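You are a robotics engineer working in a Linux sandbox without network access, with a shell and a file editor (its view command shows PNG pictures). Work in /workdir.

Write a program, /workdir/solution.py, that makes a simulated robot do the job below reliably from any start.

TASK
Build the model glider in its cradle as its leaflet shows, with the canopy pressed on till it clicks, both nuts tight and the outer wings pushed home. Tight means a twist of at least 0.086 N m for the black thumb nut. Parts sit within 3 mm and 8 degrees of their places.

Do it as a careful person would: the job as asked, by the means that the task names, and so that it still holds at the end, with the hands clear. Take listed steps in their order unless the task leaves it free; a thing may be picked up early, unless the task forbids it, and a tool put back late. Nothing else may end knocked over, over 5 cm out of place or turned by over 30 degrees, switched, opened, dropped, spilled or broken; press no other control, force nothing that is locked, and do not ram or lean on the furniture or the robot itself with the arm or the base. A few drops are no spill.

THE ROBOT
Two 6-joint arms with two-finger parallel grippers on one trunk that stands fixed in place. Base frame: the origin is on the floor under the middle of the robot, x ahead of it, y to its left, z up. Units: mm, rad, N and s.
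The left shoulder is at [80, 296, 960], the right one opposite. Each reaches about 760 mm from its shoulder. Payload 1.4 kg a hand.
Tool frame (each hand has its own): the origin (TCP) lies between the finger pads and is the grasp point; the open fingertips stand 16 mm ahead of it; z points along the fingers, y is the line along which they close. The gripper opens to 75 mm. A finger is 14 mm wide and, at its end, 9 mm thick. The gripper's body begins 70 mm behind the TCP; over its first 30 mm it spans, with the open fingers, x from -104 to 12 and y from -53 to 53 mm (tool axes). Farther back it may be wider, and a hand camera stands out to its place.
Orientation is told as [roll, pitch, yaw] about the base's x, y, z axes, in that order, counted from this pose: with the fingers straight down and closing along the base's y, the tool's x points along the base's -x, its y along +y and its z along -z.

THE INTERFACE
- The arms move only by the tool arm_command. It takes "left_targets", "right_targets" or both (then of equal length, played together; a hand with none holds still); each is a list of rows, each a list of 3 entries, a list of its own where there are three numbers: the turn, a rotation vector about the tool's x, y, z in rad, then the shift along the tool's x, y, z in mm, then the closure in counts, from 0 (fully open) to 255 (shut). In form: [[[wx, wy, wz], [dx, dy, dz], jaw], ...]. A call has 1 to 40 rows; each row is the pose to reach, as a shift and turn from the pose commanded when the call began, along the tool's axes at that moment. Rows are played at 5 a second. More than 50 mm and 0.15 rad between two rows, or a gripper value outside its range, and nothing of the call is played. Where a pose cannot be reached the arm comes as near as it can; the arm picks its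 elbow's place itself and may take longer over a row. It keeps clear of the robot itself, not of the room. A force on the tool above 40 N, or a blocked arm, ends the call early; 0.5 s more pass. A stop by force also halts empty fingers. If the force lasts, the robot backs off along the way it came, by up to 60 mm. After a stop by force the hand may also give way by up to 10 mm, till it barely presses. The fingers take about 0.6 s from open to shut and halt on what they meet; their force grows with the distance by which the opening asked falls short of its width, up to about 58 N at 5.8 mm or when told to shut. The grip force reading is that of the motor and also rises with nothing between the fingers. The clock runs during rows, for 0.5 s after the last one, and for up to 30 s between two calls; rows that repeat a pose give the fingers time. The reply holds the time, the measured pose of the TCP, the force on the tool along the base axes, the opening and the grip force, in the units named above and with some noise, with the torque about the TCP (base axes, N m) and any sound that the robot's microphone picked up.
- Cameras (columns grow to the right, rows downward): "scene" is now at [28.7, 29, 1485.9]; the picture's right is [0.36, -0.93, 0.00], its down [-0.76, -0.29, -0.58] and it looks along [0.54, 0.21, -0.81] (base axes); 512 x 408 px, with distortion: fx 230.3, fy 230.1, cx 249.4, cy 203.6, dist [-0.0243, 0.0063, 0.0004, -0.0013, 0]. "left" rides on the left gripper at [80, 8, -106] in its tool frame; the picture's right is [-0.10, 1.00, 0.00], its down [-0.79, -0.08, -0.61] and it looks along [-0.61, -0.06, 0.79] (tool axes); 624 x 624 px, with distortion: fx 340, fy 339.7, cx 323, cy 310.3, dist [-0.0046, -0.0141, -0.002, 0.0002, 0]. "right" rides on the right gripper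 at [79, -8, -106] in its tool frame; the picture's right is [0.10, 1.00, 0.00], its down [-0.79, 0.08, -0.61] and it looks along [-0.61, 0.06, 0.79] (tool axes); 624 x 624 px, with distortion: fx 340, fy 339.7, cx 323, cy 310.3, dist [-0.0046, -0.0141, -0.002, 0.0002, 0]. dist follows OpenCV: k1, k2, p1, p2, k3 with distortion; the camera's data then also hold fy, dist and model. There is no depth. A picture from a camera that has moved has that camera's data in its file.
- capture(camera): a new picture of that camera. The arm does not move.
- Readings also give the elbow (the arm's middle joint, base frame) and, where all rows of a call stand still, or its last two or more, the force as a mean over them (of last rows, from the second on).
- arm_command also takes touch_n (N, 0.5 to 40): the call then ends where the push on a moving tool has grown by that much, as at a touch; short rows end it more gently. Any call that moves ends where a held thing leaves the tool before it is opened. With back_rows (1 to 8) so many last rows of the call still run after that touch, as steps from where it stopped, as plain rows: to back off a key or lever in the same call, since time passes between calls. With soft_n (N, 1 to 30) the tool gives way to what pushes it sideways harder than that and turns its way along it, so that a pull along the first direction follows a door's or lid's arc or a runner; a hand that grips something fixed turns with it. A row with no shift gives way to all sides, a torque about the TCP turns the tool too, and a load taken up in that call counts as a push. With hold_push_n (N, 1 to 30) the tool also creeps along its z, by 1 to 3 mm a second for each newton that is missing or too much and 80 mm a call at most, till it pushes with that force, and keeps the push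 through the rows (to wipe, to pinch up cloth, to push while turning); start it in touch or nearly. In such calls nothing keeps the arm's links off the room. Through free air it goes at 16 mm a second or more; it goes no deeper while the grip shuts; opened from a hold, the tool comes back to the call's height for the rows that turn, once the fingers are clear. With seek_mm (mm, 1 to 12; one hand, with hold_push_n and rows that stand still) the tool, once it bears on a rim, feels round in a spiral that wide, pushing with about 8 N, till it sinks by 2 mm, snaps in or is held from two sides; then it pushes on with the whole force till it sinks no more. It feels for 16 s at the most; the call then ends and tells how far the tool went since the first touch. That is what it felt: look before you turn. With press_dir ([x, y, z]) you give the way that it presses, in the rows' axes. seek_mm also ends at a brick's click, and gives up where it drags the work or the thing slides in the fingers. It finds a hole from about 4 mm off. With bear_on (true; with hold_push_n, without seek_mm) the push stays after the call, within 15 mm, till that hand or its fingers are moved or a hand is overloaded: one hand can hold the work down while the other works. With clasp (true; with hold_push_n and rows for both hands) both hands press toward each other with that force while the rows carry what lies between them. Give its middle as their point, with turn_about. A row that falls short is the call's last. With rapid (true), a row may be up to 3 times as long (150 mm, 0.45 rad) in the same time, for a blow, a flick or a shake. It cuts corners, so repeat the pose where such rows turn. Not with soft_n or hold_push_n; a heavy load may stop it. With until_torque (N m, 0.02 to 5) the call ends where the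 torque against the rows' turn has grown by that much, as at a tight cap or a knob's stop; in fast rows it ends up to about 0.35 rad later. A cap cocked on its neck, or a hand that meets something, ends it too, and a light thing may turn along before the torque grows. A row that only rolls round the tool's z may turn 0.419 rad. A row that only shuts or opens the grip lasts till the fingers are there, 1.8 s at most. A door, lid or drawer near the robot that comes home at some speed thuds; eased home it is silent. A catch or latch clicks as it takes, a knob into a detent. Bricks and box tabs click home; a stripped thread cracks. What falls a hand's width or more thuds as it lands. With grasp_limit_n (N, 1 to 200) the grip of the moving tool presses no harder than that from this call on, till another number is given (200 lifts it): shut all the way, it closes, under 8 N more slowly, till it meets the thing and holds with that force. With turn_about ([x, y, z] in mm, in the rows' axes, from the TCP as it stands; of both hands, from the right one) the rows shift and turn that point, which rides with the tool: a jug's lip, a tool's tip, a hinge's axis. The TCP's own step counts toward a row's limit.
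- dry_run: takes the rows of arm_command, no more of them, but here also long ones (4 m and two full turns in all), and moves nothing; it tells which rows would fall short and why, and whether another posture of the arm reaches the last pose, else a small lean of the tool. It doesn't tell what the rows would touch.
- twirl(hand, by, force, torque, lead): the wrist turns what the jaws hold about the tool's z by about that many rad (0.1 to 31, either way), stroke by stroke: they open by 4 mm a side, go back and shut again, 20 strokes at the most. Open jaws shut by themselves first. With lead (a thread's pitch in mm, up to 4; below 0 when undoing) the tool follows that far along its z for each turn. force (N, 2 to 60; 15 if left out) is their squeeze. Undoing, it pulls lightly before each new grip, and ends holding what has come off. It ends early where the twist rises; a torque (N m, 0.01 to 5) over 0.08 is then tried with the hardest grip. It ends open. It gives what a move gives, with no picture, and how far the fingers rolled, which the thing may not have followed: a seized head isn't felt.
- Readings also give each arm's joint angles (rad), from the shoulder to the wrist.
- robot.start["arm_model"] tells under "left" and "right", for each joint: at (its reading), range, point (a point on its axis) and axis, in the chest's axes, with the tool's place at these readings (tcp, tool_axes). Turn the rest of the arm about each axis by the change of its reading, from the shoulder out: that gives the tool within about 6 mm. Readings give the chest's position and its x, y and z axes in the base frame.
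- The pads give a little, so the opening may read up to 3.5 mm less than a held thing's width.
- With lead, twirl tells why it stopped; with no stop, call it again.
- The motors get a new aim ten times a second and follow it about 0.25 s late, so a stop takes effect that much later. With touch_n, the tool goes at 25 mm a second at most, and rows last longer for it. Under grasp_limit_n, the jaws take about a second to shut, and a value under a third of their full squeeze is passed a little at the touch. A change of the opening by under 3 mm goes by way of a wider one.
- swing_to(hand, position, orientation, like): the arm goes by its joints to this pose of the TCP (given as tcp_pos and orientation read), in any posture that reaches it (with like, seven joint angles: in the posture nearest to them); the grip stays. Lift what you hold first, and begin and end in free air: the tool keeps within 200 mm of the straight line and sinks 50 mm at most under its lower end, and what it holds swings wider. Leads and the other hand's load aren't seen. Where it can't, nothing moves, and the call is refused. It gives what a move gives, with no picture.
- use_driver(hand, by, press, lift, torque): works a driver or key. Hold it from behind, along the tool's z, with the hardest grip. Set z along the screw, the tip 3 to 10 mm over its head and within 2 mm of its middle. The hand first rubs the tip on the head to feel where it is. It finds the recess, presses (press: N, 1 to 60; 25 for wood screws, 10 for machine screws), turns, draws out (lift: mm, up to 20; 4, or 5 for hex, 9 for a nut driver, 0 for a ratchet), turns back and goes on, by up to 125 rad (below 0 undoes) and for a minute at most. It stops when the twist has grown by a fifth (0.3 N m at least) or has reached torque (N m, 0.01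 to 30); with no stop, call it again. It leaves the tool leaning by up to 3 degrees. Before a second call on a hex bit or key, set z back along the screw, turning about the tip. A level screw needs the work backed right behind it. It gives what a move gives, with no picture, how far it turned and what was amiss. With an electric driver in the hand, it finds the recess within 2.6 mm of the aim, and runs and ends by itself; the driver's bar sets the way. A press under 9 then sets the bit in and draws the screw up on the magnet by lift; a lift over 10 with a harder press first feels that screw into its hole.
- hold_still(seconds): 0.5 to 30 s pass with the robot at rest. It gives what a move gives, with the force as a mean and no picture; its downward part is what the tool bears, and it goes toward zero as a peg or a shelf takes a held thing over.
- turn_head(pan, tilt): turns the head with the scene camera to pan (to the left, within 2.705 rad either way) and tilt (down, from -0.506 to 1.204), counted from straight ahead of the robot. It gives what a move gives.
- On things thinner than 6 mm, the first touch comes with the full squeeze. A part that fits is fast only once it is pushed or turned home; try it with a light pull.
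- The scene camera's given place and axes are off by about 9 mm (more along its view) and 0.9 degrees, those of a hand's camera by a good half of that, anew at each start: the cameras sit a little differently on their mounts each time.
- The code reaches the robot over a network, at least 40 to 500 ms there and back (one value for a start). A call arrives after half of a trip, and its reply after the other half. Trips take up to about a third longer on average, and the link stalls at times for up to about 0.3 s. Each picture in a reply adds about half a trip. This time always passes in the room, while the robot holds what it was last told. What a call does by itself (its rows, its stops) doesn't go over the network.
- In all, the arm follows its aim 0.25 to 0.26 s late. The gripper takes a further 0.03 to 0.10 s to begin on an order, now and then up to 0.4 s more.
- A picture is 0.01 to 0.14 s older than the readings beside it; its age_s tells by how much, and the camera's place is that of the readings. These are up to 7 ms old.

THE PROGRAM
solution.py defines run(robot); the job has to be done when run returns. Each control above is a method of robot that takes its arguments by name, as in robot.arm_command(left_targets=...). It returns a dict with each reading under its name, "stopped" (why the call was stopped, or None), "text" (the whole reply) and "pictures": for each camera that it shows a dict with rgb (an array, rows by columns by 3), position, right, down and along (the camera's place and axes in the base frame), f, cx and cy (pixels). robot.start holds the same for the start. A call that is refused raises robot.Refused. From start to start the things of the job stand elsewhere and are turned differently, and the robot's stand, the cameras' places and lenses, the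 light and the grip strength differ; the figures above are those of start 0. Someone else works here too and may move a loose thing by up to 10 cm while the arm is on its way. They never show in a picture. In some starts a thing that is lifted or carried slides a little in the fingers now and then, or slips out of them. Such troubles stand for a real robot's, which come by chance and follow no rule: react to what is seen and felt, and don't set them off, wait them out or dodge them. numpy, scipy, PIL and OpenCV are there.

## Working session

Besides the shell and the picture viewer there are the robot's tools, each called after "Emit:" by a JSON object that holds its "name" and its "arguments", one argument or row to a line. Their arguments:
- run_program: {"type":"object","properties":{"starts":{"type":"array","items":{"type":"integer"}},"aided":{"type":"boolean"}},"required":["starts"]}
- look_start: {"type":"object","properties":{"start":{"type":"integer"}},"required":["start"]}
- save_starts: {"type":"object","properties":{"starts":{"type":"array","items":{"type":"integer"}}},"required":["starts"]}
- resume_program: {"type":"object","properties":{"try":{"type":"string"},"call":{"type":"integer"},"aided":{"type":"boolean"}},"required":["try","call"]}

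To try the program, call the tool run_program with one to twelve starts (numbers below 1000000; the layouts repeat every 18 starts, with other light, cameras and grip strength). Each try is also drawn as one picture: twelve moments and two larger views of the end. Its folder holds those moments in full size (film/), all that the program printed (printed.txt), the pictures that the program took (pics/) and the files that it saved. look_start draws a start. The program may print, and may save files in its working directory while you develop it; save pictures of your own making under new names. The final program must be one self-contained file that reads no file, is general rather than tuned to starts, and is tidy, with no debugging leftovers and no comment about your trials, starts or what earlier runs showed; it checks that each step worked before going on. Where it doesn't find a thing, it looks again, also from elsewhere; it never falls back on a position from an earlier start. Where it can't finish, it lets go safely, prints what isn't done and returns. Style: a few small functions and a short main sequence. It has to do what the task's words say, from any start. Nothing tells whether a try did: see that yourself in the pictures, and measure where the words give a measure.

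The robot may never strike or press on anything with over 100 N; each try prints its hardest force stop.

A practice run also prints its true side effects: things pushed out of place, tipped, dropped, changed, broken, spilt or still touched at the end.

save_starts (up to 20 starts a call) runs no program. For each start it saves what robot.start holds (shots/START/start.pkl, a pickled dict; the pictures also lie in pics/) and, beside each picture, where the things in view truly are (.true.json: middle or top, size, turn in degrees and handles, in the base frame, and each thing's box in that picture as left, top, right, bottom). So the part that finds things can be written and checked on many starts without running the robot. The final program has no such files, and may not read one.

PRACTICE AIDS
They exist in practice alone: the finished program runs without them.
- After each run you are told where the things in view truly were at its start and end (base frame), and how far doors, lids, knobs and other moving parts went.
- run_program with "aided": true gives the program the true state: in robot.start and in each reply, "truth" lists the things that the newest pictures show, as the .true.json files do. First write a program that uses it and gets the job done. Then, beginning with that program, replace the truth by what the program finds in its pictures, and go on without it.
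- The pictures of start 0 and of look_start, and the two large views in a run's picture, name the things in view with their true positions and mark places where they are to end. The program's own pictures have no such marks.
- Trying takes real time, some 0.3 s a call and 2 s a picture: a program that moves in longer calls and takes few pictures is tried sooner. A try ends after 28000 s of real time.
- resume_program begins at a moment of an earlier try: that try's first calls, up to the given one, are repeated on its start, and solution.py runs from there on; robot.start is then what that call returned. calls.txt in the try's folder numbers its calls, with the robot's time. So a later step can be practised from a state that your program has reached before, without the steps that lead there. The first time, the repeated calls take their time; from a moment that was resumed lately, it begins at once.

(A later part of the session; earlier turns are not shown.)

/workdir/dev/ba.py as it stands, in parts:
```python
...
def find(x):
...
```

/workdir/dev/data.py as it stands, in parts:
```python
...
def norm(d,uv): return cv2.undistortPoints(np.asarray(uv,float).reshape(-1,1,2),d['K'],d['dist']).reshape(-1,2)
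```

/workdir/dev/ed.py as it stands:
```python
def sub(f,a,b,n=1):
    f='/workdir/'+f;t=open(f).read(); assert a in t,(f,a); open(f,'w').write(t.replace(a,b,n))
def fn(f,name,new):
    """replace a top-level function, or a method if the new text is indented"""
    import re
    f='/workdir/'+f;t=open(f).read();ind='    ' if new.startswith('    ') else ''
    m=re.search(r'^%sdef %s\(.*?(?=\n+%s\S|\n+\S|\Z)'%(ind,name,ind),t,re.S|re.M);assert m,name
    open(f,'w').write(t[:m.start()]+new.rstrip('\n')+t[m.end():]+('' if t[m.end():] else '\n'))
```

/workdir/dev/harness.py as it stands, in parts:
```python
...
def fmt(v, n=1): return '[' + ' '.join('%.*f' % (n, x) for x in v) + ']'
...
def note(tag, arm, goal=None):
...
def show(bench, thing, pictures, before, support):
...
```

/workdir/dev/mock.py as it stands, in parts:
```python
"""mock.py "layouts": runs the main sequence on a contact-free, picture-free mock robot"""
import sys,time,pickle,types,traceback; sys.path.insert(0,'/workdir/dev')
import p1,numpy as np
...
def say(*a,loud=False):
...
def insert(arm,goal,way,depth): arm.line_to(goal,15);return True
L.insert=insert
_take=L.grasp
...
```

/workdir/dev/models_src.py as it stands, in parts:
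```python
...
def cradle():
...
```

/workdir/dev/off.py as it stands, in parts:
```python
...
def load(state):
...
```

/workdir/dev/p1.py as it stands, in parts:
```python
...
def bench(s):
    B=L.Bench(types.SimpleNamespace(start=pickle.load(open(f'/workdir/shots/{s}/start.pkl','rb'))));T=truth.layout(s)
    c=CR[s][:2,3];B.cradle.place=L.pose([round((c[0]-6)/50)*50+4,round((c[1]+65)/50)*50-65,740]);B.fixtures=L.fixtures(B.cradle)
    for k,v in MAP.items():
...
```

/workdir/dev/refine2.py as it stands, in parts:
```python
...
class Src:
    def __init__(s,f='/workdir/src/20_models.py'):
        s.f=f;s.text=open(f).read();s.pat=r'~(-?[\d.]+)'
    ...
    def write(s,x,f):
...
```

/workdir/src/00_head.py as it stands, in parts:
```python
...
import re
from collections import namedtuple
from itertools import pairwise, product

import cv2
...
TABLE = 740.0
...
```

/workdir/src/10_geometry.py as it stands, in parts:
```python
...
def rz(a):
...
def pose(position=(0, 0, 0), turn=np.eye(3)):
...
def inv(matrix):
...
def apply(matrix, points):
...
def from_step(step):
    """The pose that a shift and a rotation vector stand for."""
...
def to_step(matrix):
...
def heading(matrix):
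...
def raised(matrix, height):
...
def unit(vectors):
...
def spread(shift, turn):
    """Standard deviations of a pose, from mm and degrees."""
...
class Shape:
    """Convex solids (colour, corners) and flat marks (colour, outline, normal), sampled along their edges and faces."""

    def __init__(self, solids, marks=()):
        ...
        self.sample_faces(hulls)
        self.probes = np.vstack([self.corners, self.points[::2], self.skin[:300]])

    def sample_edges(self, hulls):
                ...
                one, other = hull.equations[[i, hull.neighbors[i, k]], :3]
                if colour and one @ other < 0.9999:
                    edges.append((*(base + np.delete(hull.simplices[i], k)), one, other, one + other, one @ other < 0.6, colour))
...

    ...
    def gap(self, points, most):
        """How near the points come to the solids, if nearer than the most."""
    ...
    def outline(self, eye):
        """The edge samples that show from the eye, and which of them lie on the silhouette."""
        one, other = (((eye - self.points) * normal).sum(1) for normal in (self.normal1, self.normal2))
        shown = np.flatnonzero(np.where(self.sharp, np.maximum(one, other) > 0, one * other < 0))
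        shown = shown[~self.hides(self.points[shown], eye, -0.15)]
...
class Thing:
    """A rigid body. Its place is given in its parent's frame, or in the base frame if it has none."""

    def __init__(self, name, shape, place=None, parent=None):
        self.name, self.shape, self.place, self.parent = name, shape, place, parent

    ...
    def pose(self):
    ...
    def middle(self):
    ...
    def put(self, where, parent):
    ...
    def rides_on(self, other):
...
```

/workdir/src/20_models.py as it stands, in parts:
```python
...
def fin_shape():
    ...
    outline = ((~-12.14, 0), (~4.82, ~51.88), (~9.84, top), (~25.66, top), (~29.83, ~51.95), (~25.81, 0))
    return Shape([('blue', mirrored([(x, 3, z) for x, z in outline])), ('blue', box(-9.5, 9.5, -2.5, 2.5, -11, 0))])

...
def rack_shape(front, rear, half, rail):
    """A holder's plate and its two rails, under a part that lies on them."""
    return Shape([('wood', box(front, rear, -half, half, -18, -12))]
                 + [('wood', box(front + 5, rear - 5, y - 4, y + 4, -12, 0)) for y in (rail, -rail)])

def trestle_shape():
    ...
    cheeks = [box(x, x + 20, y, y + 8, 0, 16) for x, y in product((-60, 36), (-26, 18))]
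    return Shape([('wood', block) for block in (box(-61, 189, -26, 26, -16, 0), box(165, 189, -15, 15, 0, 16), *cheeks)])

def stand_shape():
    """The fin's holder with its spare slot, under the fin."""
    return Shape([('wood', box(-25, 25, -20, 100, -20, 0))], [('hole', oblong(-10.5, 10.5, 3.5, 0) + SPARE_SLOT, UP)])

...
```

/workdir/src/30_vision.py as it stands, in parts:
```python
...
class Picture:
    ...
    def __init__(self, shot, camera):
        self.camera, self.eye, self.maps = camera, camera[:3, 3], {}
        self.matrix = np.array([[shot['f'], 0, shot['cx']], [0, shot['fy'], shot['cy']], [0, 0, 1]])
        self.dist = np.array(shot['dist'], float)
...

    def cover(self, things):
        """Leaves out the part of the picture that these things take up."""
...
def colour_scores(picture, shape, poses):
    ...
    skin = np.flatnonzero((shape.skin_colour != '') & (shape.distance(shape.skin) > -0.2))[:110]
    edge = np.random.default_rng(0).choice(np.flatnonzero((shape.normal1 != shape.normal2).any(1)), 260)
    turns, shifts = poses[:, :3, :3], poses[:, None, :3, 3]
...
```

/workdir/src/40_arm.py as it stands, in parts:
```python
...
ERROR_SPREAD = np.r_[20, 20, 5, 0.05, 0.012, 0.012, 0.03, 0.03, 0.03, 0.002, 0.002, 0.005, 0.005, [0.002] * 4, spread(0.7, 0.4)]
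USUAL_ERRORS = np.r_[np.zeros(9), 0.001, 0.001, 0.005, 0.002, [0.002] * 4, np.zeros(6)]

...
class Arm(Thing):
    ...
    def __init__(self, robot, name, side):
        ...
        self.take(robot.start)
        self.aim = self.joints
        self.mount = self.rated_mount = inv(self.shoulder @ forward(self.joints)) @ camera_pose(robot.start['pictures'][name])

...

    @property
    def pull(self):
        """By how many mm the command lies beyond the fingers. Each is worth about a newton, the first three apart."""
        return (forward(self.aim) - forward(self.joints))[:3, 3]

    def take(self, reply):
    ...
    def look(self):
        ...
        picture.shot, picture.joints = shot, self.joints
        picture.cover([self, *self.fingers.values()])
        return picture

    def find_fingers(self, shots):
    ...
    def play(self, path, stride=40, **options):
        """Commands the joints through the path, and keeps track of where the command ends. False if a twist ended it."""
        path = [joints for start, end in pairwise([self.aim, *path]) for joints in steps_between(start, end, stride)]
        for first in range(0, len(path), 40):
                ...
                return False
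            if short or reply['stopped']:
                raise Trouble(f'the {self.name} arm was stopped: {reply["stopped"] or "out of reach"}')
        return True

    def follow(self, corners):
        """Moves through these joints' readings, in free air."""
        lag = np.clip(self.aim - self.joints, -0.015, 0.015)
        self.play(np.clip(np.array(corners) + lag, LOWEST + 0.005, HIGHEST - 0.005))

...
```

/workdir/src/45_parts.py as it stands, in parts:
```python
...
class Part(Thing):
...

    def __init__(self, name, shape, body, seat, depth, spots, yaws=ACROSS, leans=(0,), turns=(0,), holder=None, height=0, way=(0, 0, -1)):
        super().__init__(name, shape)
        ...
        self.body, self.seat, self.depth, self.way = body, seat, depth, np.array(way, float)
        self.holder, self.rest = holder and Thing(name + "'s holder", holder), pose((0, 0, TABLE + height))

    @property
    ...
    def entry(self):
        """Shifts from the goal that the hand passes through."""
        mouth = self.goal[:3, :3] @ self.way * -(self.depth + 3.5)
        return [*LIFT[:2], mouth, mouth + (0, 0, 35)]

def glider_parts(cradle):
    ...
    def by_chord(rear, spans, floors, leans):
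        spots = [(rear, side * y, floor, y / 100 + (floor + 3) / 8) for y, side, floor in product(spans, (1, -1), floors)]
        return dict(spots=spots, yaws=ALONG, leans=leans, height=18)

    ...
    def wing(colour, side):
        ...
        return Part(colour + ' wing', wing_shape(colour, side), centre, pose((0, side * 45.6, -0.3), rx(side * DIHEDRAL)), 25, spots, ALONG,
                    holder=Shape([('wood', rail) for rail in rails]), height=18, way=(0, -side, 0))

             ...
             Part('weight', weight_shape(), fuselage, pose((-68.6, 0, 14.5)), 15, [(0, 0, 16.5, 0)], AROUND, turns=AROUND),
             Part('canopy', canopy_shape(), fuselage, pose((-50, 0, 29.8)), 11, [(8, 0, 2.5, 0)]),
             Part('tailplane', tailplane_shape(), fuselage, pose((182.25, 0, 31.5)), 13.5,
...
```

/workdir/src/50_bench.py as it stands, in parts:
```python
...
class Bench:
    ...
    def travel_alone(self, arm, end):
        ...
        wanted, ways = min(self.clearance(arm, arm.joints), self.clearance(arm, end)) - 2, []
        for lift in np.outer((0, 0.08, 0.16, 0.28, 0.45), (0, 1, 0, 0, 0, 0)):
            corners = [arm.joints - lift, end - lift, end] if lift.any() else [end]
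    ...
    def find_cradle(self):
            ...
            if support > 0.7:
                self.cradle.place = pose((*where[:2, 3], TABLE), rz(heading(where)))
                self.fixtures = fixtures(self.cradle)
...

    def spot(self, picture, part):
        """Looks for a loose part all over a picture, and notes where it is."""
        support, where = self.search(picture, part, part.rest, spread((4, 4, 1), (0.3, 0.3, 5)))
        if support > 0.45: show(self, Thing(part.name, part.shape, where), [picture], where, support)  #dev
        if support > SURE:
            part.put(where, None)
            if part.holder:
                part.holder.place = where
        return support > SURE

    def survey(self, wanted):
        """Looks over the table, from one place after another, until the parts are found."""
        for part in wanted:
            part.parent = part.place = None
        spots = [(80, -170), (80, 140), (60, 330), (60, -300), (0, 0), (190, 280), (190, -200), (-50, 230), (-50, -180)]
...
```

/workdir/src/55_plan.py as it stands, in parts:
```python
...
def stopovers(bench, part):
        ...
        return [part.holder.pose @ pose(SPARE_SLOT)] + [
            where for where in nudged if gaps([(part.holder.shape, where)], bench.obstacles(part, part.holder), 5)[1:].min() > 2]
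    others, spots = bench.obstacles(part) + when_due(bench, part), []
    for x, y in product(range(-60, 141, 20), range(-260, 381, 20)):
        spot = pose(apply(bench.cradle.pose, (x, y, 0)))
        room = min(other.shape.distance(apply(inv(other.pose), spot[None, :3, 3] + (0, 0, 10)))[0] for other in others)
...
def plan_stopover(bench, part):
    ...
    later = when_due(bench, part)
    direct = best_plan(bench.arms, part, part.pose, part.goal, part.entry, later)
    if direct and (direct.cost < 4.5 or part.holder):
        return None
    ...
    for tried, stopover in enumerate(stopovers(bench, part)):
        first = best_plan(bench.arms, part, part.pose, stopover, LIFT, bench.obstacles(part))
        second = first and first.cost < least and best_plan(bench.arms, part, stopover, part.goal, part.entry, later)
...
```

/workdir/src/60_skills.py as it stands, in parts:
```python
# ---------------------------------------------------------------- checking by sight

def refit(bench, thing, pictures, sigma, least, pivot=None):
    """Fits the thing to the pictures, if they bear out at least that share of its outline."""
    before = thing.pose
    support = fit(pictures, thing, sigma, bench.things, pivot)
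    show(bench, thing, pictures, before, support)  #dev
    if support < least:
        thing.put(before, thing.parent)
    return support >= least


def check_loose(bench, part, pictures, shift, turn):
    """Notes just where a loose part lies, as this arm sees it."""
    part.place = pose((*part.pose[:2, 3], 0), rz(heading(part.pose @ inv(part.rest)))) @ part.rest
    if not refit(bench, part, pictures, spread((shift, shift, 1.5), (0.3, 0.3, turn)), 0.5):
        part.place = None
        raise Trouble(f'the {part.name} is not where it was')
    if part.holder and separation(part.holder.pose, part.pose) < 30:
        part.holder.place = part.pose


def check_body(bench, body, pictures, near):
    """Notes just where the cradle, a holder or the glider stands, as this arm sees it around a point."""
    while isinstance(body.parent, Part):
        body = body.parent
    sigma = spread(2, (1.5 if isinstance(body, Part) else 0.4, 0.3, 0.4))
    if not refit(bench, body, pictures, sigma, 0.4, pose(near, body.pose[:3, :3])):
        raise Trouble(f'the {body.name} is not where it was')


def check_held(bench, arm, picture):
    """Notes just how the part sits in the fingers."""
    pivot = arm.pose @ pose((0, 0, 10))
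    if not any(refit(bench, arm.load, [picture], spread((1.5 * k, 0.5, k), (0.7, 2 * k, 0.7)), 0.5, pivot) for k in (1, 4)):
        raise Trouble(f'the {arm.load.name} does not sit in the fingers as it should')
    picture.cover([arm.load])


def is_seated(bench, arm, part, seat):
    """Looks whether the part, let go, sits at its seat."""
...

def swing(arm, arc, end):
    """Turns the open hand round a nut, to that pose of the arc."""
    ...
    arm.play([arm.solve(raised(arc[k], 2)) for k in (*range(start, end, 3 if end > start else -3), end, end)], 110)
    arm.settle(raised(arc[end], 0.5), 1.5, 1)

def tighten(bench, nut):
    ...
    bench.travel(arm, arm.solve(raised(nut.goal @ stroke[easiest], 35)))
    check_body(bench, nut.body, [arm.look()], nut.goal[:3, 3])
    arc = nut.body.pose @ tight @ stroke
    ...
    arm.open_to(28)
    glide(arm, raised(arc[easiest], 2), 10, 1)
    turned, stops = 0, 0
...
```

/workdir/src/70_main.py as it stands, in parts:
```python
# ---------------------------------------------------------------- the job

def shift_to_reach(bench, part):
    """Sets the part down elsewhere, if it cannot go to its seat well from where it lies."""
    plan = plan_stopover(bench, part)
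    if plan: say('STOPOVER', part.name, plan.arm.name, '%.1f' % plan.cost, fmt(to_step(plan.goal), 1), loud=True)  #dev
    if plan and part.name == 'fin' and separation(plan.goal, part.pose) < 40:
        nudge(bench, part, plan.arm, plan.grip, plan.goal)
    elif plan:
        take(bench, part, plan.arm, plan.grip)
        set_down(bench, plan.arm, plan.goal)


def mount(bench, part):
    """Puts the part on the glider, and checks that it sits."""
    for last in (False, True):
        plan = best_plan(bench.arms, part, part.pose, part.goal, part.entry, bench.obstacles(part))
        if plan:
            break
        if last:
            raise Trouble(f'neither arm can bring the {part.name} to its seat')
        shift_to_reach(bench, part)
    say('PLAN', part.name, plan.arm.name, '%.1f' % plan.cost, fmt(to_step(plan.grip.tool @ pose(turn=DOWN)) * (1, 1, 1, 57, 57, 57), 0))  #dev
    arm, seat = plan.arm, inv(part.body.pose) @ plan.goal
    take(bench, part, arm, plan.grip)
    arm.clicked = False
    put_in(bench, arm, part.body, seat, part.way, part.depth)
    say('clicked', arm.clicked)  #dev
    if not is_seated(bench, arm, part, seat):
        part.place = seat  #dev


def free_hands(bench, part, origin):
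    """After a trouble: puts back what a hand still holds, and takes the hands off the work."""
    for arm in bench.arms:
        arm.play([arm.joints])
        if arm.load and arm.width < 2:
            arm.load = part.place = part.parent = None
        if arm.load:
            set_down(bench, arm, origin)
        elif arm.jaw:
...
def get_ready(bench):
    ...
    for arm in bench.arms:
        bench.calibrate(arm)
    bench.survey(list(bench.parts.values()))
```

```bash
cd /workdir && cp -r src /tmp/src_before_ctx3 && cat > /tmp/e.py <<'E'
import sys; sys.path.insert(0,'/workdir/dev')
from ed import *
G,M,V,A,P,B,N='src/10_geometry.py','src/20_models.py','src/30_vision.py','src/40_arm.py','src/45_parts.py','src/50_bench.py','src/55_plan.py'
sub(G,'"""Convex solids (colour, corners) and flat marks (colour, outline, normal), sampled along their edges and faces."""',
 '"""Convex solids (colour, corners) and flat marks (colour, outline, normal), sampled along their edges and faces.\n    A solid without a colour is known only roughly: it hides and hinders, but its edges are not looked for."""')
sub(G,'if colour and one @ other < 0.9999:','if one @ other < 0.9999:')
sub(G,'self.points[::2], self.skin[:300]]','self.points[::max(2, len(self.points) // 350)], self.skin[:200]]')
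sub(G,'shown = np.flatnonzero(np.where(self.sharp, np.maximum(one, other) > 0, one * other < 0))',"shown = np.flatnonzero(np.where(self.sharp, np.maximum(one, other) > 0, one * other < 0) & (self.colour != ''))")
sub(V,'np.flatnonzero((shape.normal1 != shape.normal2).any(1))',"np.flatnonzero((shape.normal1 != shape.normal2).any(1) & (shape.colour != ''))")
sub(V,'''        self.camera, self.eye, self.maps = camera, camera[:3, 3], {}
''','''        self.camera, self.maps = camera, {}
''')
sub(V,'''    def cover(self, things):''','''    @property
    def eye(self):
        return self.camera[:3, 3]

    def cover(self, things):''')
sub(M,"('blue', box(-9.5, 9.5, -2.5, 2.5, -11, 0))","('', box(-9.5, 9.5, -2.5, 2.5, -11, 0))")
sub(M,"[('wood', box(front, rear, -half, half, -18, -12))]\n                 + [('wood', box(","[('', box(front, rear, -half, half, -18, -12))]\n                 + [('', box(")
sub(M,"[('wood', block) for block","[('', block) for block")
sub(M,"[('hole', oblong(-10.5, 10.5, 3.5, 0) + SPARE_SLOT, UP)]","[('hole', oblong(-10.3, 10.3, 3.3, 0) + SPARE_SLOT, UP)]")
sub(P,"Shape([('wood', rail)","Shape([('', rail)")
sub(P,"y / 100 + (floor + 3) / 8","y / 40 + (floor + 3) / 8")
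sub(P,"self.way * -(self.depth + 3.5)","self.way * -(self.depth + 12)")
sub(P,"return [*LIFT[:2], mouth, mouth + (0, 0, 35)]","return [*LIFT[:2], mouth, mouth + (0, 0, 25)]")
sub(P,"""        self.holder, self.rest = holder and Thing(name + "'s holder", holder), pose((0, 0, TABLE + height))
""","""        self.holder, self.upright = holder and Thing(name + "'s holder", holder), pose((0, 0, TABLE + height))
        self.rest, self.origin, self.anchor = self.upright, None, None

    @property
    def lying(self):
        \"\"\"Its pose, with the height and slant that its way of resting gives it.\"\"\"
        shift = self.pose @ inv(self.rest)
        level = pose(turn=rz(heading(shift))) @ self.rest
        return pose((self.middle - apply(level, self.shape.middle)) * (1, 1, 0)) @ level

    @property
    def on_holder(self):
        return self.holder is not None and self.rest is self.upright

    def forget(self):
        self.parent = self.place = None
""")
# arm
sub(A,"USUAL_ERRORS = ","FRICTION = np.array([3, 8, 6, 6, 4, 3]) / 1000  # by this much each moving joint trails its command\nUSUAL_ERRORS = ")
fn(A,'line_to','''    def line_to(self, goal, stride=15):
        """Moves the fingers straight to the goal."""
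        step, lag = to_step(inv(self.pose) @ goal), self.aim - self.joints
        shares = np.linspace(0, 1, int(separation(self.pose, goal, 330) / stride) + 2)[1:]
        path = np.array([self.solve(self.pose @ from_step(share * step)) for share in shares])
        kept = np.exp(-abs(path - self.joints) / 0.015)
        self.play(path + kept * lag + (1 - kept) * FRICTION * np.sign(path - self.joints))
''')
fn(A,'settle','''    def poise(self, goal, way, within, tries=5):
        """Comes up to the goal along the way. Each move ends a little off by chance, so it is made anew till the readings agree."""
        end = self.solve(goal)
        back = self.solve(pose(-7 * way) @ goal) - end
        aim = end - FRICTION * np.tanh(back / 0.005)
        for _ in range(tries):
            self.play([aim + back, aim + back / 2, aim], 15)
            miss = (self.pose - goal)[:3, 3]
            note('poise', self, goal)  #dev
            if norm(np.cross(miss, way)) < within and abs(miss @ way) < 2 * within:
                break
            aim += np.clip(0.7 * (end - self.joints), -0.02, 0.02)
''')
sub(A,"""        path = [joints for start, end in pairwise([self.aim, *path])""","""        if leeway(np.array(path)).min() < min(leeway(self.aim), 0):
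            raise Trouble(f'the {self.name} arm cannot reach that far')
        path = [joints for start, end in pairwise([self.aim, *path])""")
sub(A,"""            if short or reply['stopped']:
""","""            if 'left the tool' in (reply['stopped'] or ''):
                self.lose_load()
            if short or reply['stopped']:
""")
sub(A,"""    def follow(self""","""    def lose_load(self):
        if self.load:
            self.load.forget()
        self.load = None

    def follow(self""")
sub(A,"""        picture.cover([self, *self.fingers.values()])
""","""        picture.cover([self, *self.fingers.values()])
        self.picture = picture
""")
sub(A,"""        lag = np.clip(self.aim - self.joints, -0.015, 0.015)
        self.play(np.clip(np.array(corners) + lag,""","""        lag = FRICTION * np.tanh(np.diff([self.joints, *corners], axis=0) / 0.015)
        self.play(np.clip(np.array(corners) + lag,""")
sub(A,"""        self.aim = self.joints
        self.mount""","""        self.aim, self.picture = self.joints, None
        self.mount""")
# bench
fn(B,'search','''    def search(self, picture, thing, rest, sigma, rider=None):
        """Looks for the thing, with what may come with it, all over a picture. Returns how sure the best find is, and its pose."""
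        others = [other for other in self.things if not other.rides_on(thing) and other is not getattr(thing, 'holder', None)]
        finds = [(0, None)]
        for guess in guesses(picture, thing.shape, rest, others):
            trial = Thing(thing.name, thing.shape, guess)
            riders = [Thing('rider', *rider, trial)] if rider else []
            for scale in (1, 0.5):
                support = fit([picture], trial, sigma * scale, [trial, *riders, *others], pose(trial.middle, rz(heading(guess @ inv(rest)))))
            shown = picture.shows(apply(trial.pose, thing.shape.skin), others).mean()
            solid = [other for other in others + self.fixtures if 'holder' not in other.name]
            if shown > 0.5 and all(other.shape.gap(apply(inv(other.pose), trial.middle[None]), 3) > 2 for other in solid):
                finds.append((support, trial.pose))
        return max(finds, key=lambda find: find[0])
''')
sub(B,"self.cradle.place = pose((*where[:2, 3], TABLE), rz(heading(where)))","self.cradle.place = self.cradle.anchor = pose((*where[:2, 3], TABLE), rz(heading(where)))")
fn(B,'calibrate','''    def sight_cradle(self, picture, unsure):
        """Where a picture shows the cradle, and how sure that is."""
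        home, finds = self.cradle.anchor, [(0, None)]
        for guess in [home, *(guesses(picture, self.cradle.shape, pose((0, 0, TABLE)), [], 3) if unsure > 0.2 else [])]:
            trial = Thing('cradle', self.cradle.shape, guess)
            for sigma in (spread(3 + 9 * unsure, 0.5 + 2 * unsure), spread(2 + 4 * unsure, 0.7 + unsure), spread(2, 0.7)):
                support = fit([picture], trial, sigma, [trial])
            if separation(trial.pose, home, 250) < 25 + 70 * unsure:
                finds.append((support, trial.pose))
        return max(finds, key=lambda find: find[0])

    def calibrate(self, arm):
        """Looks at the cradle from very different postures, to learn how far the arm's readings are off."""
        shots = [self.robot.start['pictures'][arm.name]]
        arm.find_fingers(shots)
        views = self.views(arm, apply(self.cradle.pose, (60, 0, 10)), 310)
        visited = [views[0]]
        while len(arm.sightings) < 6:
            if len(visited) > 14:
                raise Trouble(f'the {arm.name} camera does not make out the cradle')
            self.travel(arm, visited[-1])
            picture = arm.look()
            shots.append(picture.shot)
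            support, where = self.sight_cradle(picture, 0.5 ** len(arm.sightings))
            if support: show(self, Thing('cradle', self.cradle.shape, where), [picture], self.cradle.anchor, support)  #dev
            if support > SURE:
                arm.sightings.append((picture.joints, inv(picture.camera) @ where))
                arm.calibrate(self.cradle.anchor)
            visited.append(max(views, key=lambda view: min(norm((view - old) * (1, 1, 1, 1, 1.5, 0.6)) for old in visited)))
        arm.find_fingers(shots)
        arm.calibrate(self.cradle.anchor)
''')
fn(B,'spot','''    def spot(self, picture, part):
        """Looks for a loose part all over a picture, and notes where it is."""
        finds = []
        for in_holder in [pose(), pose(-np.array(SPARE_SLOT))] if part.name == 'fin' else [pose()]:
            rider = part.holder and (part.holder.shape, in_holder)
            finds.append((*self.search(picture, part, part.upright, spread((4, 4, 1), (0.3, 0.3, 5)), rider), in_holder))
        support, where, in_holder = max(finds, key=lambda find: find[0])
        if support > 0.45: show(self, Thing(part.name, part.shape, where), [picture], where, support)  #dev
        if support > SURE:
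            part.rest, part.place = part.upright, where
            if part.holder:
                part.holder.place = where @ in_holder
        return support > SURE
''')
sub(B,"part.parent = part.place = None","part.forget()")
sub(B,"""        for lift in np.outer((0, 0.08, 0.16, 0.28, 0.45), (0, 1, 0, 0, 0, 0)):""","""        for lift in [*np.outer((0, 0.08, 0.16, 0.28, 0.45), (0, 1, 0, 0, 0, 0)), *np.outer((0.15, 0.3, 0.5), (0, 1, -0.9, 0, 0, 0))]:""")
# plan
sub(N,"direct = best_plan(bench.arms, part, part.pose,","direct = best_plan(bench.arms, part, part.lying,")
sub(N,"first = best_plan(bench.arms, part, part.pose,","first = best_plan(bench.arms, part, part.lying,")
sub(N,"direct.cost < 4.5 or part.holder","direct.cost < 4.5 or part.on_holder")
sub(N,"""bench.obstacles(part, part.holder), 5)[1:].min() > 2]
""","""bench.obstacles(part, part.holder), 5)[1:].min() > 2]
    if part.holder:
        return [part.holder.pose]
""")
E
python3 /tmp/e.py && python3 - <<'E'
t=open('/workdir/src/60_skills.py').read()
tail=t[t.index('def swing('):]
new='''# ---------------------------------------------------------------- checking by sight

def refit(bench, thing, picture, sigma, least, pivot=None):
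    """Fits the thing to the picture, if that bears out at least this share of its outline. Returns the share, or else 0."""
    before = thing.pose
    support = fit([picture], thing, sigma, bench.things, pivot)
    show(bench, thing, [picture], before, support)  #dev
    if support < least:
        thing.put(before, thing.parent)
    return support * (support >= least)


def check_loose(bench, part, picture, shift, turn):
    """Notes just where a loose part lies, as this arm sees it."""
    holders = [part.holder] if part.on_holder else []
    for holder in holders:
        holder.put(holder.pose, part)
    part.place, slant = part.lying, 0.3 if part.rest is part.upright else 2
    pivot = pose(part.middle, rz(heading(part.pose @ inv(part.rest))))
    found = refit(bench, part, picture, spread((shift, shift, 1.5), (slant, slant, turn)), 0.45, pivot)
    for holder in holders:
        holder.put(holder.pose, None)
    if not found:
        part.forget()
        raise Trouble(f'the {part.name} is not where it was')


def chain(body):
    """The body and all that it sits on, from the bottom up."""
    return chain(body.parent) + [body] if body else []


def check_body(bench, body, picture, near):
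    """Notes just where the body stands, and what it sits on, as this arm sees them around a point."""
    base, *parts = chain(body)
    for thing in (base, *parts):
        thing.place = thing.anchor
    refit(bench, base, picture, spread(1.8, 0.3), 0.3, pose(near))
    for part in parts:
        roll = 2.5 if part is not body and body.name == 'wing centre' else 0.6
        refit(bench, part, picture, spread((0.5, 0.5, 0.3), (roll, 0.15, 50 / part.shape.radius)), 0.35, part.pose)


def check_held(bench, arm, picture):
    """Notes just how the part sits in the fingers. False if the picture does not show it there."""
    part, pivot = arm.load, arm.pose @ pose((0, 0, 10))
    part.place = part.anchor
    support, likely = refit(bench, part, picture, spread((1.2, 0.5, 1), (1.2, 1.5, 1)), 0.45, pivot), part.place
    part.place = part.anchor
    if refit(bench, part, picture, spread((5, 0.7, 4), (2, 8, 2)), max(support + 0.08, 0.55), pivot):
        part.anchor, support = part.place, 1
    else:
        part.place = likely
    picture.cover([part])
    return support > 0


def is_seated(bench, arm, part, seat):
    """Looks, if need be from several sides, whether the part sits at its seat."""
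    for view in [None, *bench.views(arm, apply(part.body.pose @ seat, part.shape.middle), 240)[:9:4]]:
        if view is not None:
            bench.travel(arm, view)
        part.parent, part.place, picture = part.body, seat, arm.look()
        check_body(bench, part.body, picture, part.middle)
        seen = refit(bench, part, picture, spread(0.6 + 2.5 * abs(part.way), 1.5), 0.45)
        offset = to_step(inv(seat) @ part.place)
        say('SEATED?', part.name, '%.2f' % seen, fmt(offset * (1, 1, 1, 57, 57, 57)), loud=True)  #dev
        if seen and norm(offset[:3]) < 2.2 and norm(offset[3:]) < 0.07:
            part.place = part.anchor = seat @ pose(turn=rz(offset[5]))
            return True
    return False


# ---------------------------------------------------------------- taking and placing

DOWNWARD = np.array([0.0, 0, -1])


def lift(arm):
    start = arm.pose
    for height in (8, 30):
        arm.line_to(raised(start, height), 6)
        note('lift', arm, raised(start, height))  #dev


def grasp(bench, part, arm, grip):
    """Shuts the fingers on the part where it lies."""
    bench.travel(arm, arm.solve(raised(part.lying @ grip.tool, 50)))
    check_loose(bench, part, arm.look(), 4, 4)
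    arm.open_to(grip.width + ROOM + 4)
    arm.poise(raised(part.pose @ grip.tool, 18), DOWNWARD, 1.5, 2)
    check_loose(bench, part, arm.look(), 1.5, 1.5)
    arm.open_to(grip.width + ROOM)
    arm.poise(part.pose @ grip.tool, DOWNWARD, 0.7, 4)
    arm.open_to(0)
    note('shut %.1f' % grip.width, arm, part.pose @ grip.tool)  #dev
    if not -5 < arm.width - grip.width < 2:
        part.forget()
        raise Trouble(f'the fingers missed the {part.name}')
    off_centre = apply(inv(arm.pose), (part.pose @ grip.tool)[:3, 3])[1]
    part.origin = part.lying
    part.put(pose(-off_centre * arm.pose[:3, 1]) @ part.pose, arm)
    arm.load, part.anchor = part, part.place


def take(bench, part, arm, grip):
    grasp(bench, part, arm, grip)
    lift(arm)
    if not check_held(bench, arm, arm.look()):
        raise Trouble(f'the {part.name} does not sit in the fingers as it should')


def outlook(bench, arm, tool, body, near):
    """The joints, for the tool somewhere above that pose, from which the camera sees the most of the body around a point."""
    points = np.vstack([apply(thing.pose, thing.shape.points[thing.shape.colour != '']) for thing in chain(body)])
    weights, picture, views = np.exp(-0.5 * (norm(points - near, axis=1) / 40) ** 2), copy(arm.picture), []
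    for shift in product((0, -35, 35, -70, 70), (0, -35, 35, -70, 70), (25, 55, 85)):
        picture.camera = pose(shift) @ tool @ arm.mount
        views.append((norm(shift) / 300 - np.average(picture.shows(points), weights=weights), shift))
    for _, shift in sorted(views):
        joints = arm.solve(pose(shift) @ tool)
        if leeway(joints) > 0.04 and bench.clearance(arm, joints) > 10:
            say('outlook', shift, '%.2f' % _)  #dev
            return joints
    return arm.solve(raised(tool, 25))


def bring(bench, arm, body, seat, way, depth):
    """Brings the held part, by sight, to just before its seat on the body."""
    def tool(before):
        return body.pose @ seat @ pose(-way * (depth + before)) @ inv(arm.load.place)

    near = (body.pose @ seat)[:3, 3]
    bench.travel(arm, outlook(bench, arm, tool(12), body, near))
    check_held(bench, arm, arm.look())
    check_body(bench, body, arm.picture, near)
    bench.travel(arm, arm.solve(raised(tool(12), 25)))
    arm.poise(tool(7), (body.pose @ seat)[:3, :3] @ way, 1.2, 3)
    check_held(bench, arm, arm.look())
    refit(bench, chain(body)[0], arm.picture, spread(0.7, 0.05), 0.5, pose(near))


def let_go(arm, body):
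    if arm.load:
        arm.load.put(arm.load.pose, body)
        arm.play([arm.joints])
    arm.load = None
    arm.open_to(arm.width + 3 + ROOM)
    note('open', arm)  #dev
    lift(arm)
    arm.open_to(75)


def advance(arm, goal, way, depth, push):
    """Moves along the way to the goal and beyond, until the fingers fall behind: a little at the mouth, by the push further in."""
    lag, free = arm.aim - arm.joints, arm.pull @ way
    for left in np.arange((goal - arm.pose)[:3, 3] @ way - 6, -8 - push, -3):
        arm.play([arm.solve(pose(-left * way) @ goal) + lag])
        note('adv %.1f %.1f' % ((goal - arm.pose)[:3, 3] @ way, arm.pull @ way - free), arm, goal)  #dev
        if arm.pull @ way - free > (push if (goal - arm.pose)[:3, 3] @ way < depth - 5 else 3.5):
            break


def tries_around(way, sight, scale):
    """Shifts across the way, from the middle outward, and wider along the camera's line of sight."""
    deep = unit(sight - way * (sight @ way))
    return [scale * k ** 0.5 * (0.7 * np.cos(2.4 * k + 3 * scale) * deep + 0.45 * np.sin(2.4 * k + 3 * scale) * np.cross(way, deep)) for k in (0, *range(7))]


def insert(bench, arm, body, seat, way, depth, scale):
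    """Pecks at the opening with the held part until it goes in, and pushes it home."""
    part, before, target = arm.load, depth + 2.5, body.pose @ seat
    way = target[:3, :3] @ way
    for shift in tries_around(way, target[:3, 3] - arm.picture.eye, scale):
        goal = pose(shift) @ target @ inv(part.place)
        arm.poise(pose(-before * way) @ goal, way, 0.6)
        advance(arm, goal, way, depth, part.push)
        check_held(bench, arm, arm.look())
        left = (target - part.pose)[:3, 3] @ way
        say('PECK', part.name, fmt(shift), 'left %.1f' % left, loud=True)  #dev
        if left < 2:
            return True
        before = left + 4.5
    arm.poise(pose(-(depth + 7) * way) @ goal, way, 2, 1)
    lift(arm)
    return False


def put_in(bench, arm, body, seat, way, depth):
    """Puts the held part at its seat on the body."""
    for scale in (1, 1.3, 1.7):
        bring(bench, arm, body, seat, way, depth)
        if insert(bench, arm, body, seat, way, depth, scale):
            return
    raise Trouble(f'the {arm.load.name} does not go in')


def set_down(bench, arm, where):
    """Sets the held part down, on the table or on its holder."""
    part = arm.load
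    if part.name == 'fin':
        slot = min((pose(), pose(SPARE_SLOT)), key=lambda slot: separation(part.holder.pose @ slot, where))
        part.holder.anchor = part.holder.place
        put_in(bench, arm, part.holder, slot, DOWNWARD, part.depth)
    else:
        bench.travel(arm, arm.solve(raised(where @ inv(part.place), 35)))
        check_held(bench, arm, arm.look())
        arm.poise(raised(where @ inv(part.place), 3), DOWNWARD, 0.8)
        arm.line_to(raised(where @ inv(part.place), -0.7))
    let_go(arm, None)
    check_loose(bench, part, arm.look(), 2, 2)


def nudge(bench, part, arm, grip, goal):
    """Slides a holder a little way, by the part that stands in it."""
    shift = (goal - part.pose)[:3, 3] * (1, 1, 0)
    grasp(bench, part, arm, grip)
    part.holder.put(part.holder.pose, part)
    for tool in [pose(share * shift) @ arm.pose for share in np.linspace(0, 1, 5)[1:]]:
        arm.line_to(tool)
    part.holder.put(part.holder.pose, None)
    let_go(arm, None)
    check_loose(bench, part, arm.look(), 2, 3)


'''
tail=tail.replace("arm.settle(raised(arc[end], 0.5), 1.5, 1)","if separation(arm.pose, raised(arc[end], 0.5), 30) > 1.5:\n        arm.line_to(raised(arc[end], 0.5))")
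tail=tail.replace("check_body(bench, nut.body, [arm.look()], nut.goal[:3, 3])","check_body(bench, nut.body, arm.look(), nut.goal[:3, 3])")
tail=tail.replace("glide(arm, raised(arc[easiest], 2), 10, 1)","arm.poise(raised(arc[easiest], 2), DOWNWARD, 1, 2)")
open('/workdir/src/60_skills.py','w').write(new+tail)
open('/workdir/src/70_main.py','w').write('''# ---------------------------------------------------------------- the job

def shift_to_reach(bench, part):
    """Sets the part down elsewhere, if it cannot go to its seat well from where it lies."""
    plan = plan_stopover(bench, part)
    if plan: say('STOPOVER', part.name, plan.arm.name, '%.1f' % plan.cost, fmt(to_step(plan.goal), 1), loud=True)  #dev
    if plan and part.name == 'fin' and separation(plan.goal, part.pose) < 40:
        nudge(bench, part, plan.arm, plan.grip, plan.goal)
    elif plan:
        take(bench, part, plan.arm, plan.grip)
        part.rest = part.upright
        set_down(bench, plan.arm, plan.goal)


def find_near_seat(bench, arm, part):
    """Notes where a part has come to lie that is not at its seat, if the last picture shows it nearby."""
    if refit(bench, part, arm.picture, spread(5, 6), 0.55):
        part.put(part.pose, None)
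        part.rest = part.pose
    else:
        part.forget()


def mount(bench, part):
    """Puts the part on the glider, and checks that it sits."""
    for last in (False, True):
        plan = best_plan(bench.arms, part, part.lying, part.goal, part.entry, bench.obstacles(part))
        if plan:
            break
        if last:
            raise Trouble(f'neither arm can bring the {part.name} to its seat')
        shift_to_reach(bench, part)
    say('PLAN', part.name, plan.arm.name, '%.1f' % plan.cost, fmt(to_step(plan.grip.tool @ pose(turn=DOWN)) * (1, 1, 1, 57, 57, 57), 0), loud=True)  #dev
    arm, seat = plan.arm, inv(part.body.pose) @ plan.goal
    take(bench, part, arm, plan.grip)
    arm.clicked = False
    put_in(bench, arm, part.body, seat, part.way, part.depth)
    let_go(arm, part.body)
    if not is_seated(bench, arm, part, seat):
        find_near_seat(bench, arm, part)
        raise Trouble(f'the {part.name} is not at its seat')


def free_hands(bench):
    """Puts back what a hand still holds, and takes the hands off the work."""
    for arm in bench.arms:
        if arm.width < 1.5:
            arm.lose_load()
        if arm.load:
            lift(arm)
            set_down(bench, arm, arm.load.origin)
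        elif arm.jaw:
            let_go(arm, None)


def persist(step, bench, part, tries=5):
    """Does a step. After a trouble, frees the hands, looks for the part and tries anew."""
    for _ in range(tries):
        try:
            free_hands(bench)
            if part.place is None:
                bench.survey([part])
            return step(bench, part)
        except Trouble as trouble:
            say('TROUBLE', part.name, trouble, loud=True)  #dev
    raise Trouble(f'gave up on the {part.name}')


def get_ready(bench):
    bench.find_cradle()
    for arm in bench.arms:
        arm.renew_aim()
    for arm in bench.arms:
        bench.calibrate(arm)
    bench.survey(list(bench.parts.values()))
''')
import sys; sys.path.insert(0,'/workdir/dev')
from ed import *
sub('src/00_head.py','from collections import namedtuple\n','from collections import namedtuple\nfrom copy import copy\n')
sub('src/10_geometry.py',"self.name, self.shape, self.place, self.parent = name, shape, place, parent","self.name, self.shape, self.place, self.parent, self.anchor = name, shape, place, parent, place")
sub('src/10_geometry.py','''or in the base frame if it has none."""''','''or in the base frame if it has none.
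    Its anchor is the place that each new look at it starts from."""''')
P='src/45_parts.py'
sub(P,"self.rest, self.origin, self.anchor = self.upright, None, None","self.rest, self.origin, self.push = self.upright, None, push")
sub(P,"height=0, way=(0, 0, -1)):","height=0, way=(0, 0, -1), push=6):")
sub(P,"height=18, way=(0, -side, 0))","height=18, way=(0, -side, 0), push=9)")
sub(P,"yaws=ALONG, leans=leans, height=18)","yaws=ALONG, leans=leans, height=18, push=4.5)")
sub(P,"11, [(8, 0, 2.5, 0)])","11, [(8, 0, 2.5, 0)], push=10)")
E
sed -i 's/^L.Arm.look=.*/def look(s):\n    s.picture=copy.copy(PIC);s.picture.camera=s.pose@s.mount;return s.picture\nimport copy;PIC=L.Picture(pickle.load(open("\/workdir\/shots\/0\/start.pkl","rb"))["pictures"]["left"],np.eye(4));PIC.cover=lambda t:None;PIC.free[400:]=0;L.Arm.look=look/; s/^def insert(.*//; s/^L.insert=insert/L.advance=lambda arm,goal,*a:arm.line_to(goal);L.FRICTION*=0/' dev/mock.py && sed -i 's/B.cradle.place=L.pose/B.cradle.place=B.cradle.anchor=L.pose/' dev/p1.py && export OMP_NUM_THREADS=1 && (python3 dev/mock.py "range(0,18,2)" > /tmp/o1 2>&1 & python3 dev/mock.py "range(1,18,2)" > /tmp/o2 2>&1; wait; cat /tmp/o1 /tmp/o2 | cut -c1-330)
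```

```text
0 44s 320 calls STOPOVER pod left 1.1 | STOPOVER fin left 1.4 | tailplane left 7.3 [2 61 11 -4 -35 -91] | wing centre left 3.8 [0 46 14 -23 -23 -87] | st left24 | st left18
2 41s 311 calls STOPOVER fin left 1.6 | tailplane right 7.5 [2 -60 11 31 0 -84] | wing centre right 3.7 [0 15 17 23 -23 87] | st right24 | st right13
4 42s 315 calls STOPOVER pod left 1.8 | STOPOVER fin left 1.2 | tailplane right 4.7 [3 -64 10 28 -43 88] | st left24 | st left20
6 42s 314 calls STOPOVER canopy left 2.4 | STOPOVER pod left 3.0 | tailplane left 6.4 [3 60 10 -4 -27 -91] | wing centre left 4.0 [0 -15 18 -20 -20 -88] | st left24 | st left24
8 49s 292 calls tailplane right 8.8 [2 -64 10 20 -50 91] | wing centre right 3.6 [0 -46 14 27 -27 86] | st left24 | st left11
10 43s 314 calls STOPOVER canopy left 3.1 | STOPOVER pod left 1.3 | tailplane left 4.4 [-2 19 14 -8 -23 -90] | wing centre left 3.6 [0 -35 14 -20 -20 -88] | st left24 | st left24
12 42s 340 calls STOPOVER canopy left 2.6 | STOPOVER pod left 1.1 | STOPOVER fin left 1.7 | tailplane right 8.2 [2 -60 11 31 0 -84] | wing centre right 3.6 [0 -46 14 23 -23 87] | st right24 | st right13
14 54s 284 calls st right24 | st right24
16 54s 319 calls STOPOVER tail nut left 2.1 | STOPOVER fin left 1.3 | wing centre right 3.6 [0 -46 14 23 -23 87] | st right24 | st right22
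1 46s 338 calls STOPOVER canopy left 2.2 | STOPOVER pod left 1.0 | STOPOVER fin left 1.4 | tailplane left 8.4 [2 63 10 -16 -46 -92] | wing centre right 3.6 [0 -46 14 27 -27 86] | st left24 | st left16
3 42s 311 calls STOPOVER fin left 1.3 | tailplane right 8.0 [2 -64 10 20 -50 91] | st left24 | st left11
5 40s 316 calls STOPOVER canopy left 2.7 | STOPOVER fin left 1.1 | tailplane left 4.9 [3 60 11 -8 -23 -90] | wing centre left 3.7 [0 -14 17 -23 -23 -87] | st left24 | st left22
7 44s 327 calls STOPOVER pod left 1.4 | STOPOVER fin left 1.2 | tailplane right 8.1 [2 -64 10 20 -50 91] | st left24 | st left11
9 52s 307 calls STOPOVER fin left 1.3 | tailplane right 4.3 [3 -62 11 20 -35 89] | wing centre right 3.6 [0 -46 14 23 -23 87] | st right24 | st right18
11 43s 323 calls STOPOVER pod left 1.0 | STOPOVER fin left 1.3 | tailplane right 4.3 [3 -62 11 20 -35 89] | st right24 | st right18
13 46s 323 calls STOPOVER pod left 1.1 | STOPOVER fin left 1.4 | tailplane right 6.6 [1 -44 12 19 -4 -87] | wing centre right 3.9 [0 37 14 12 -12 89] | st right24 | st right18
15 55s 299 calls STOPOVER canopy left 2.2 | wing centre right 3.6 [0 15 17 23 -23 87] | st right24 | st right22
17 38s 290 calls tailplane right 7.4 [2 -60 11 31 0 -84] | wing centre right 3.7 [0 36 14 16 -16 89] | st right24 | st right13
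```

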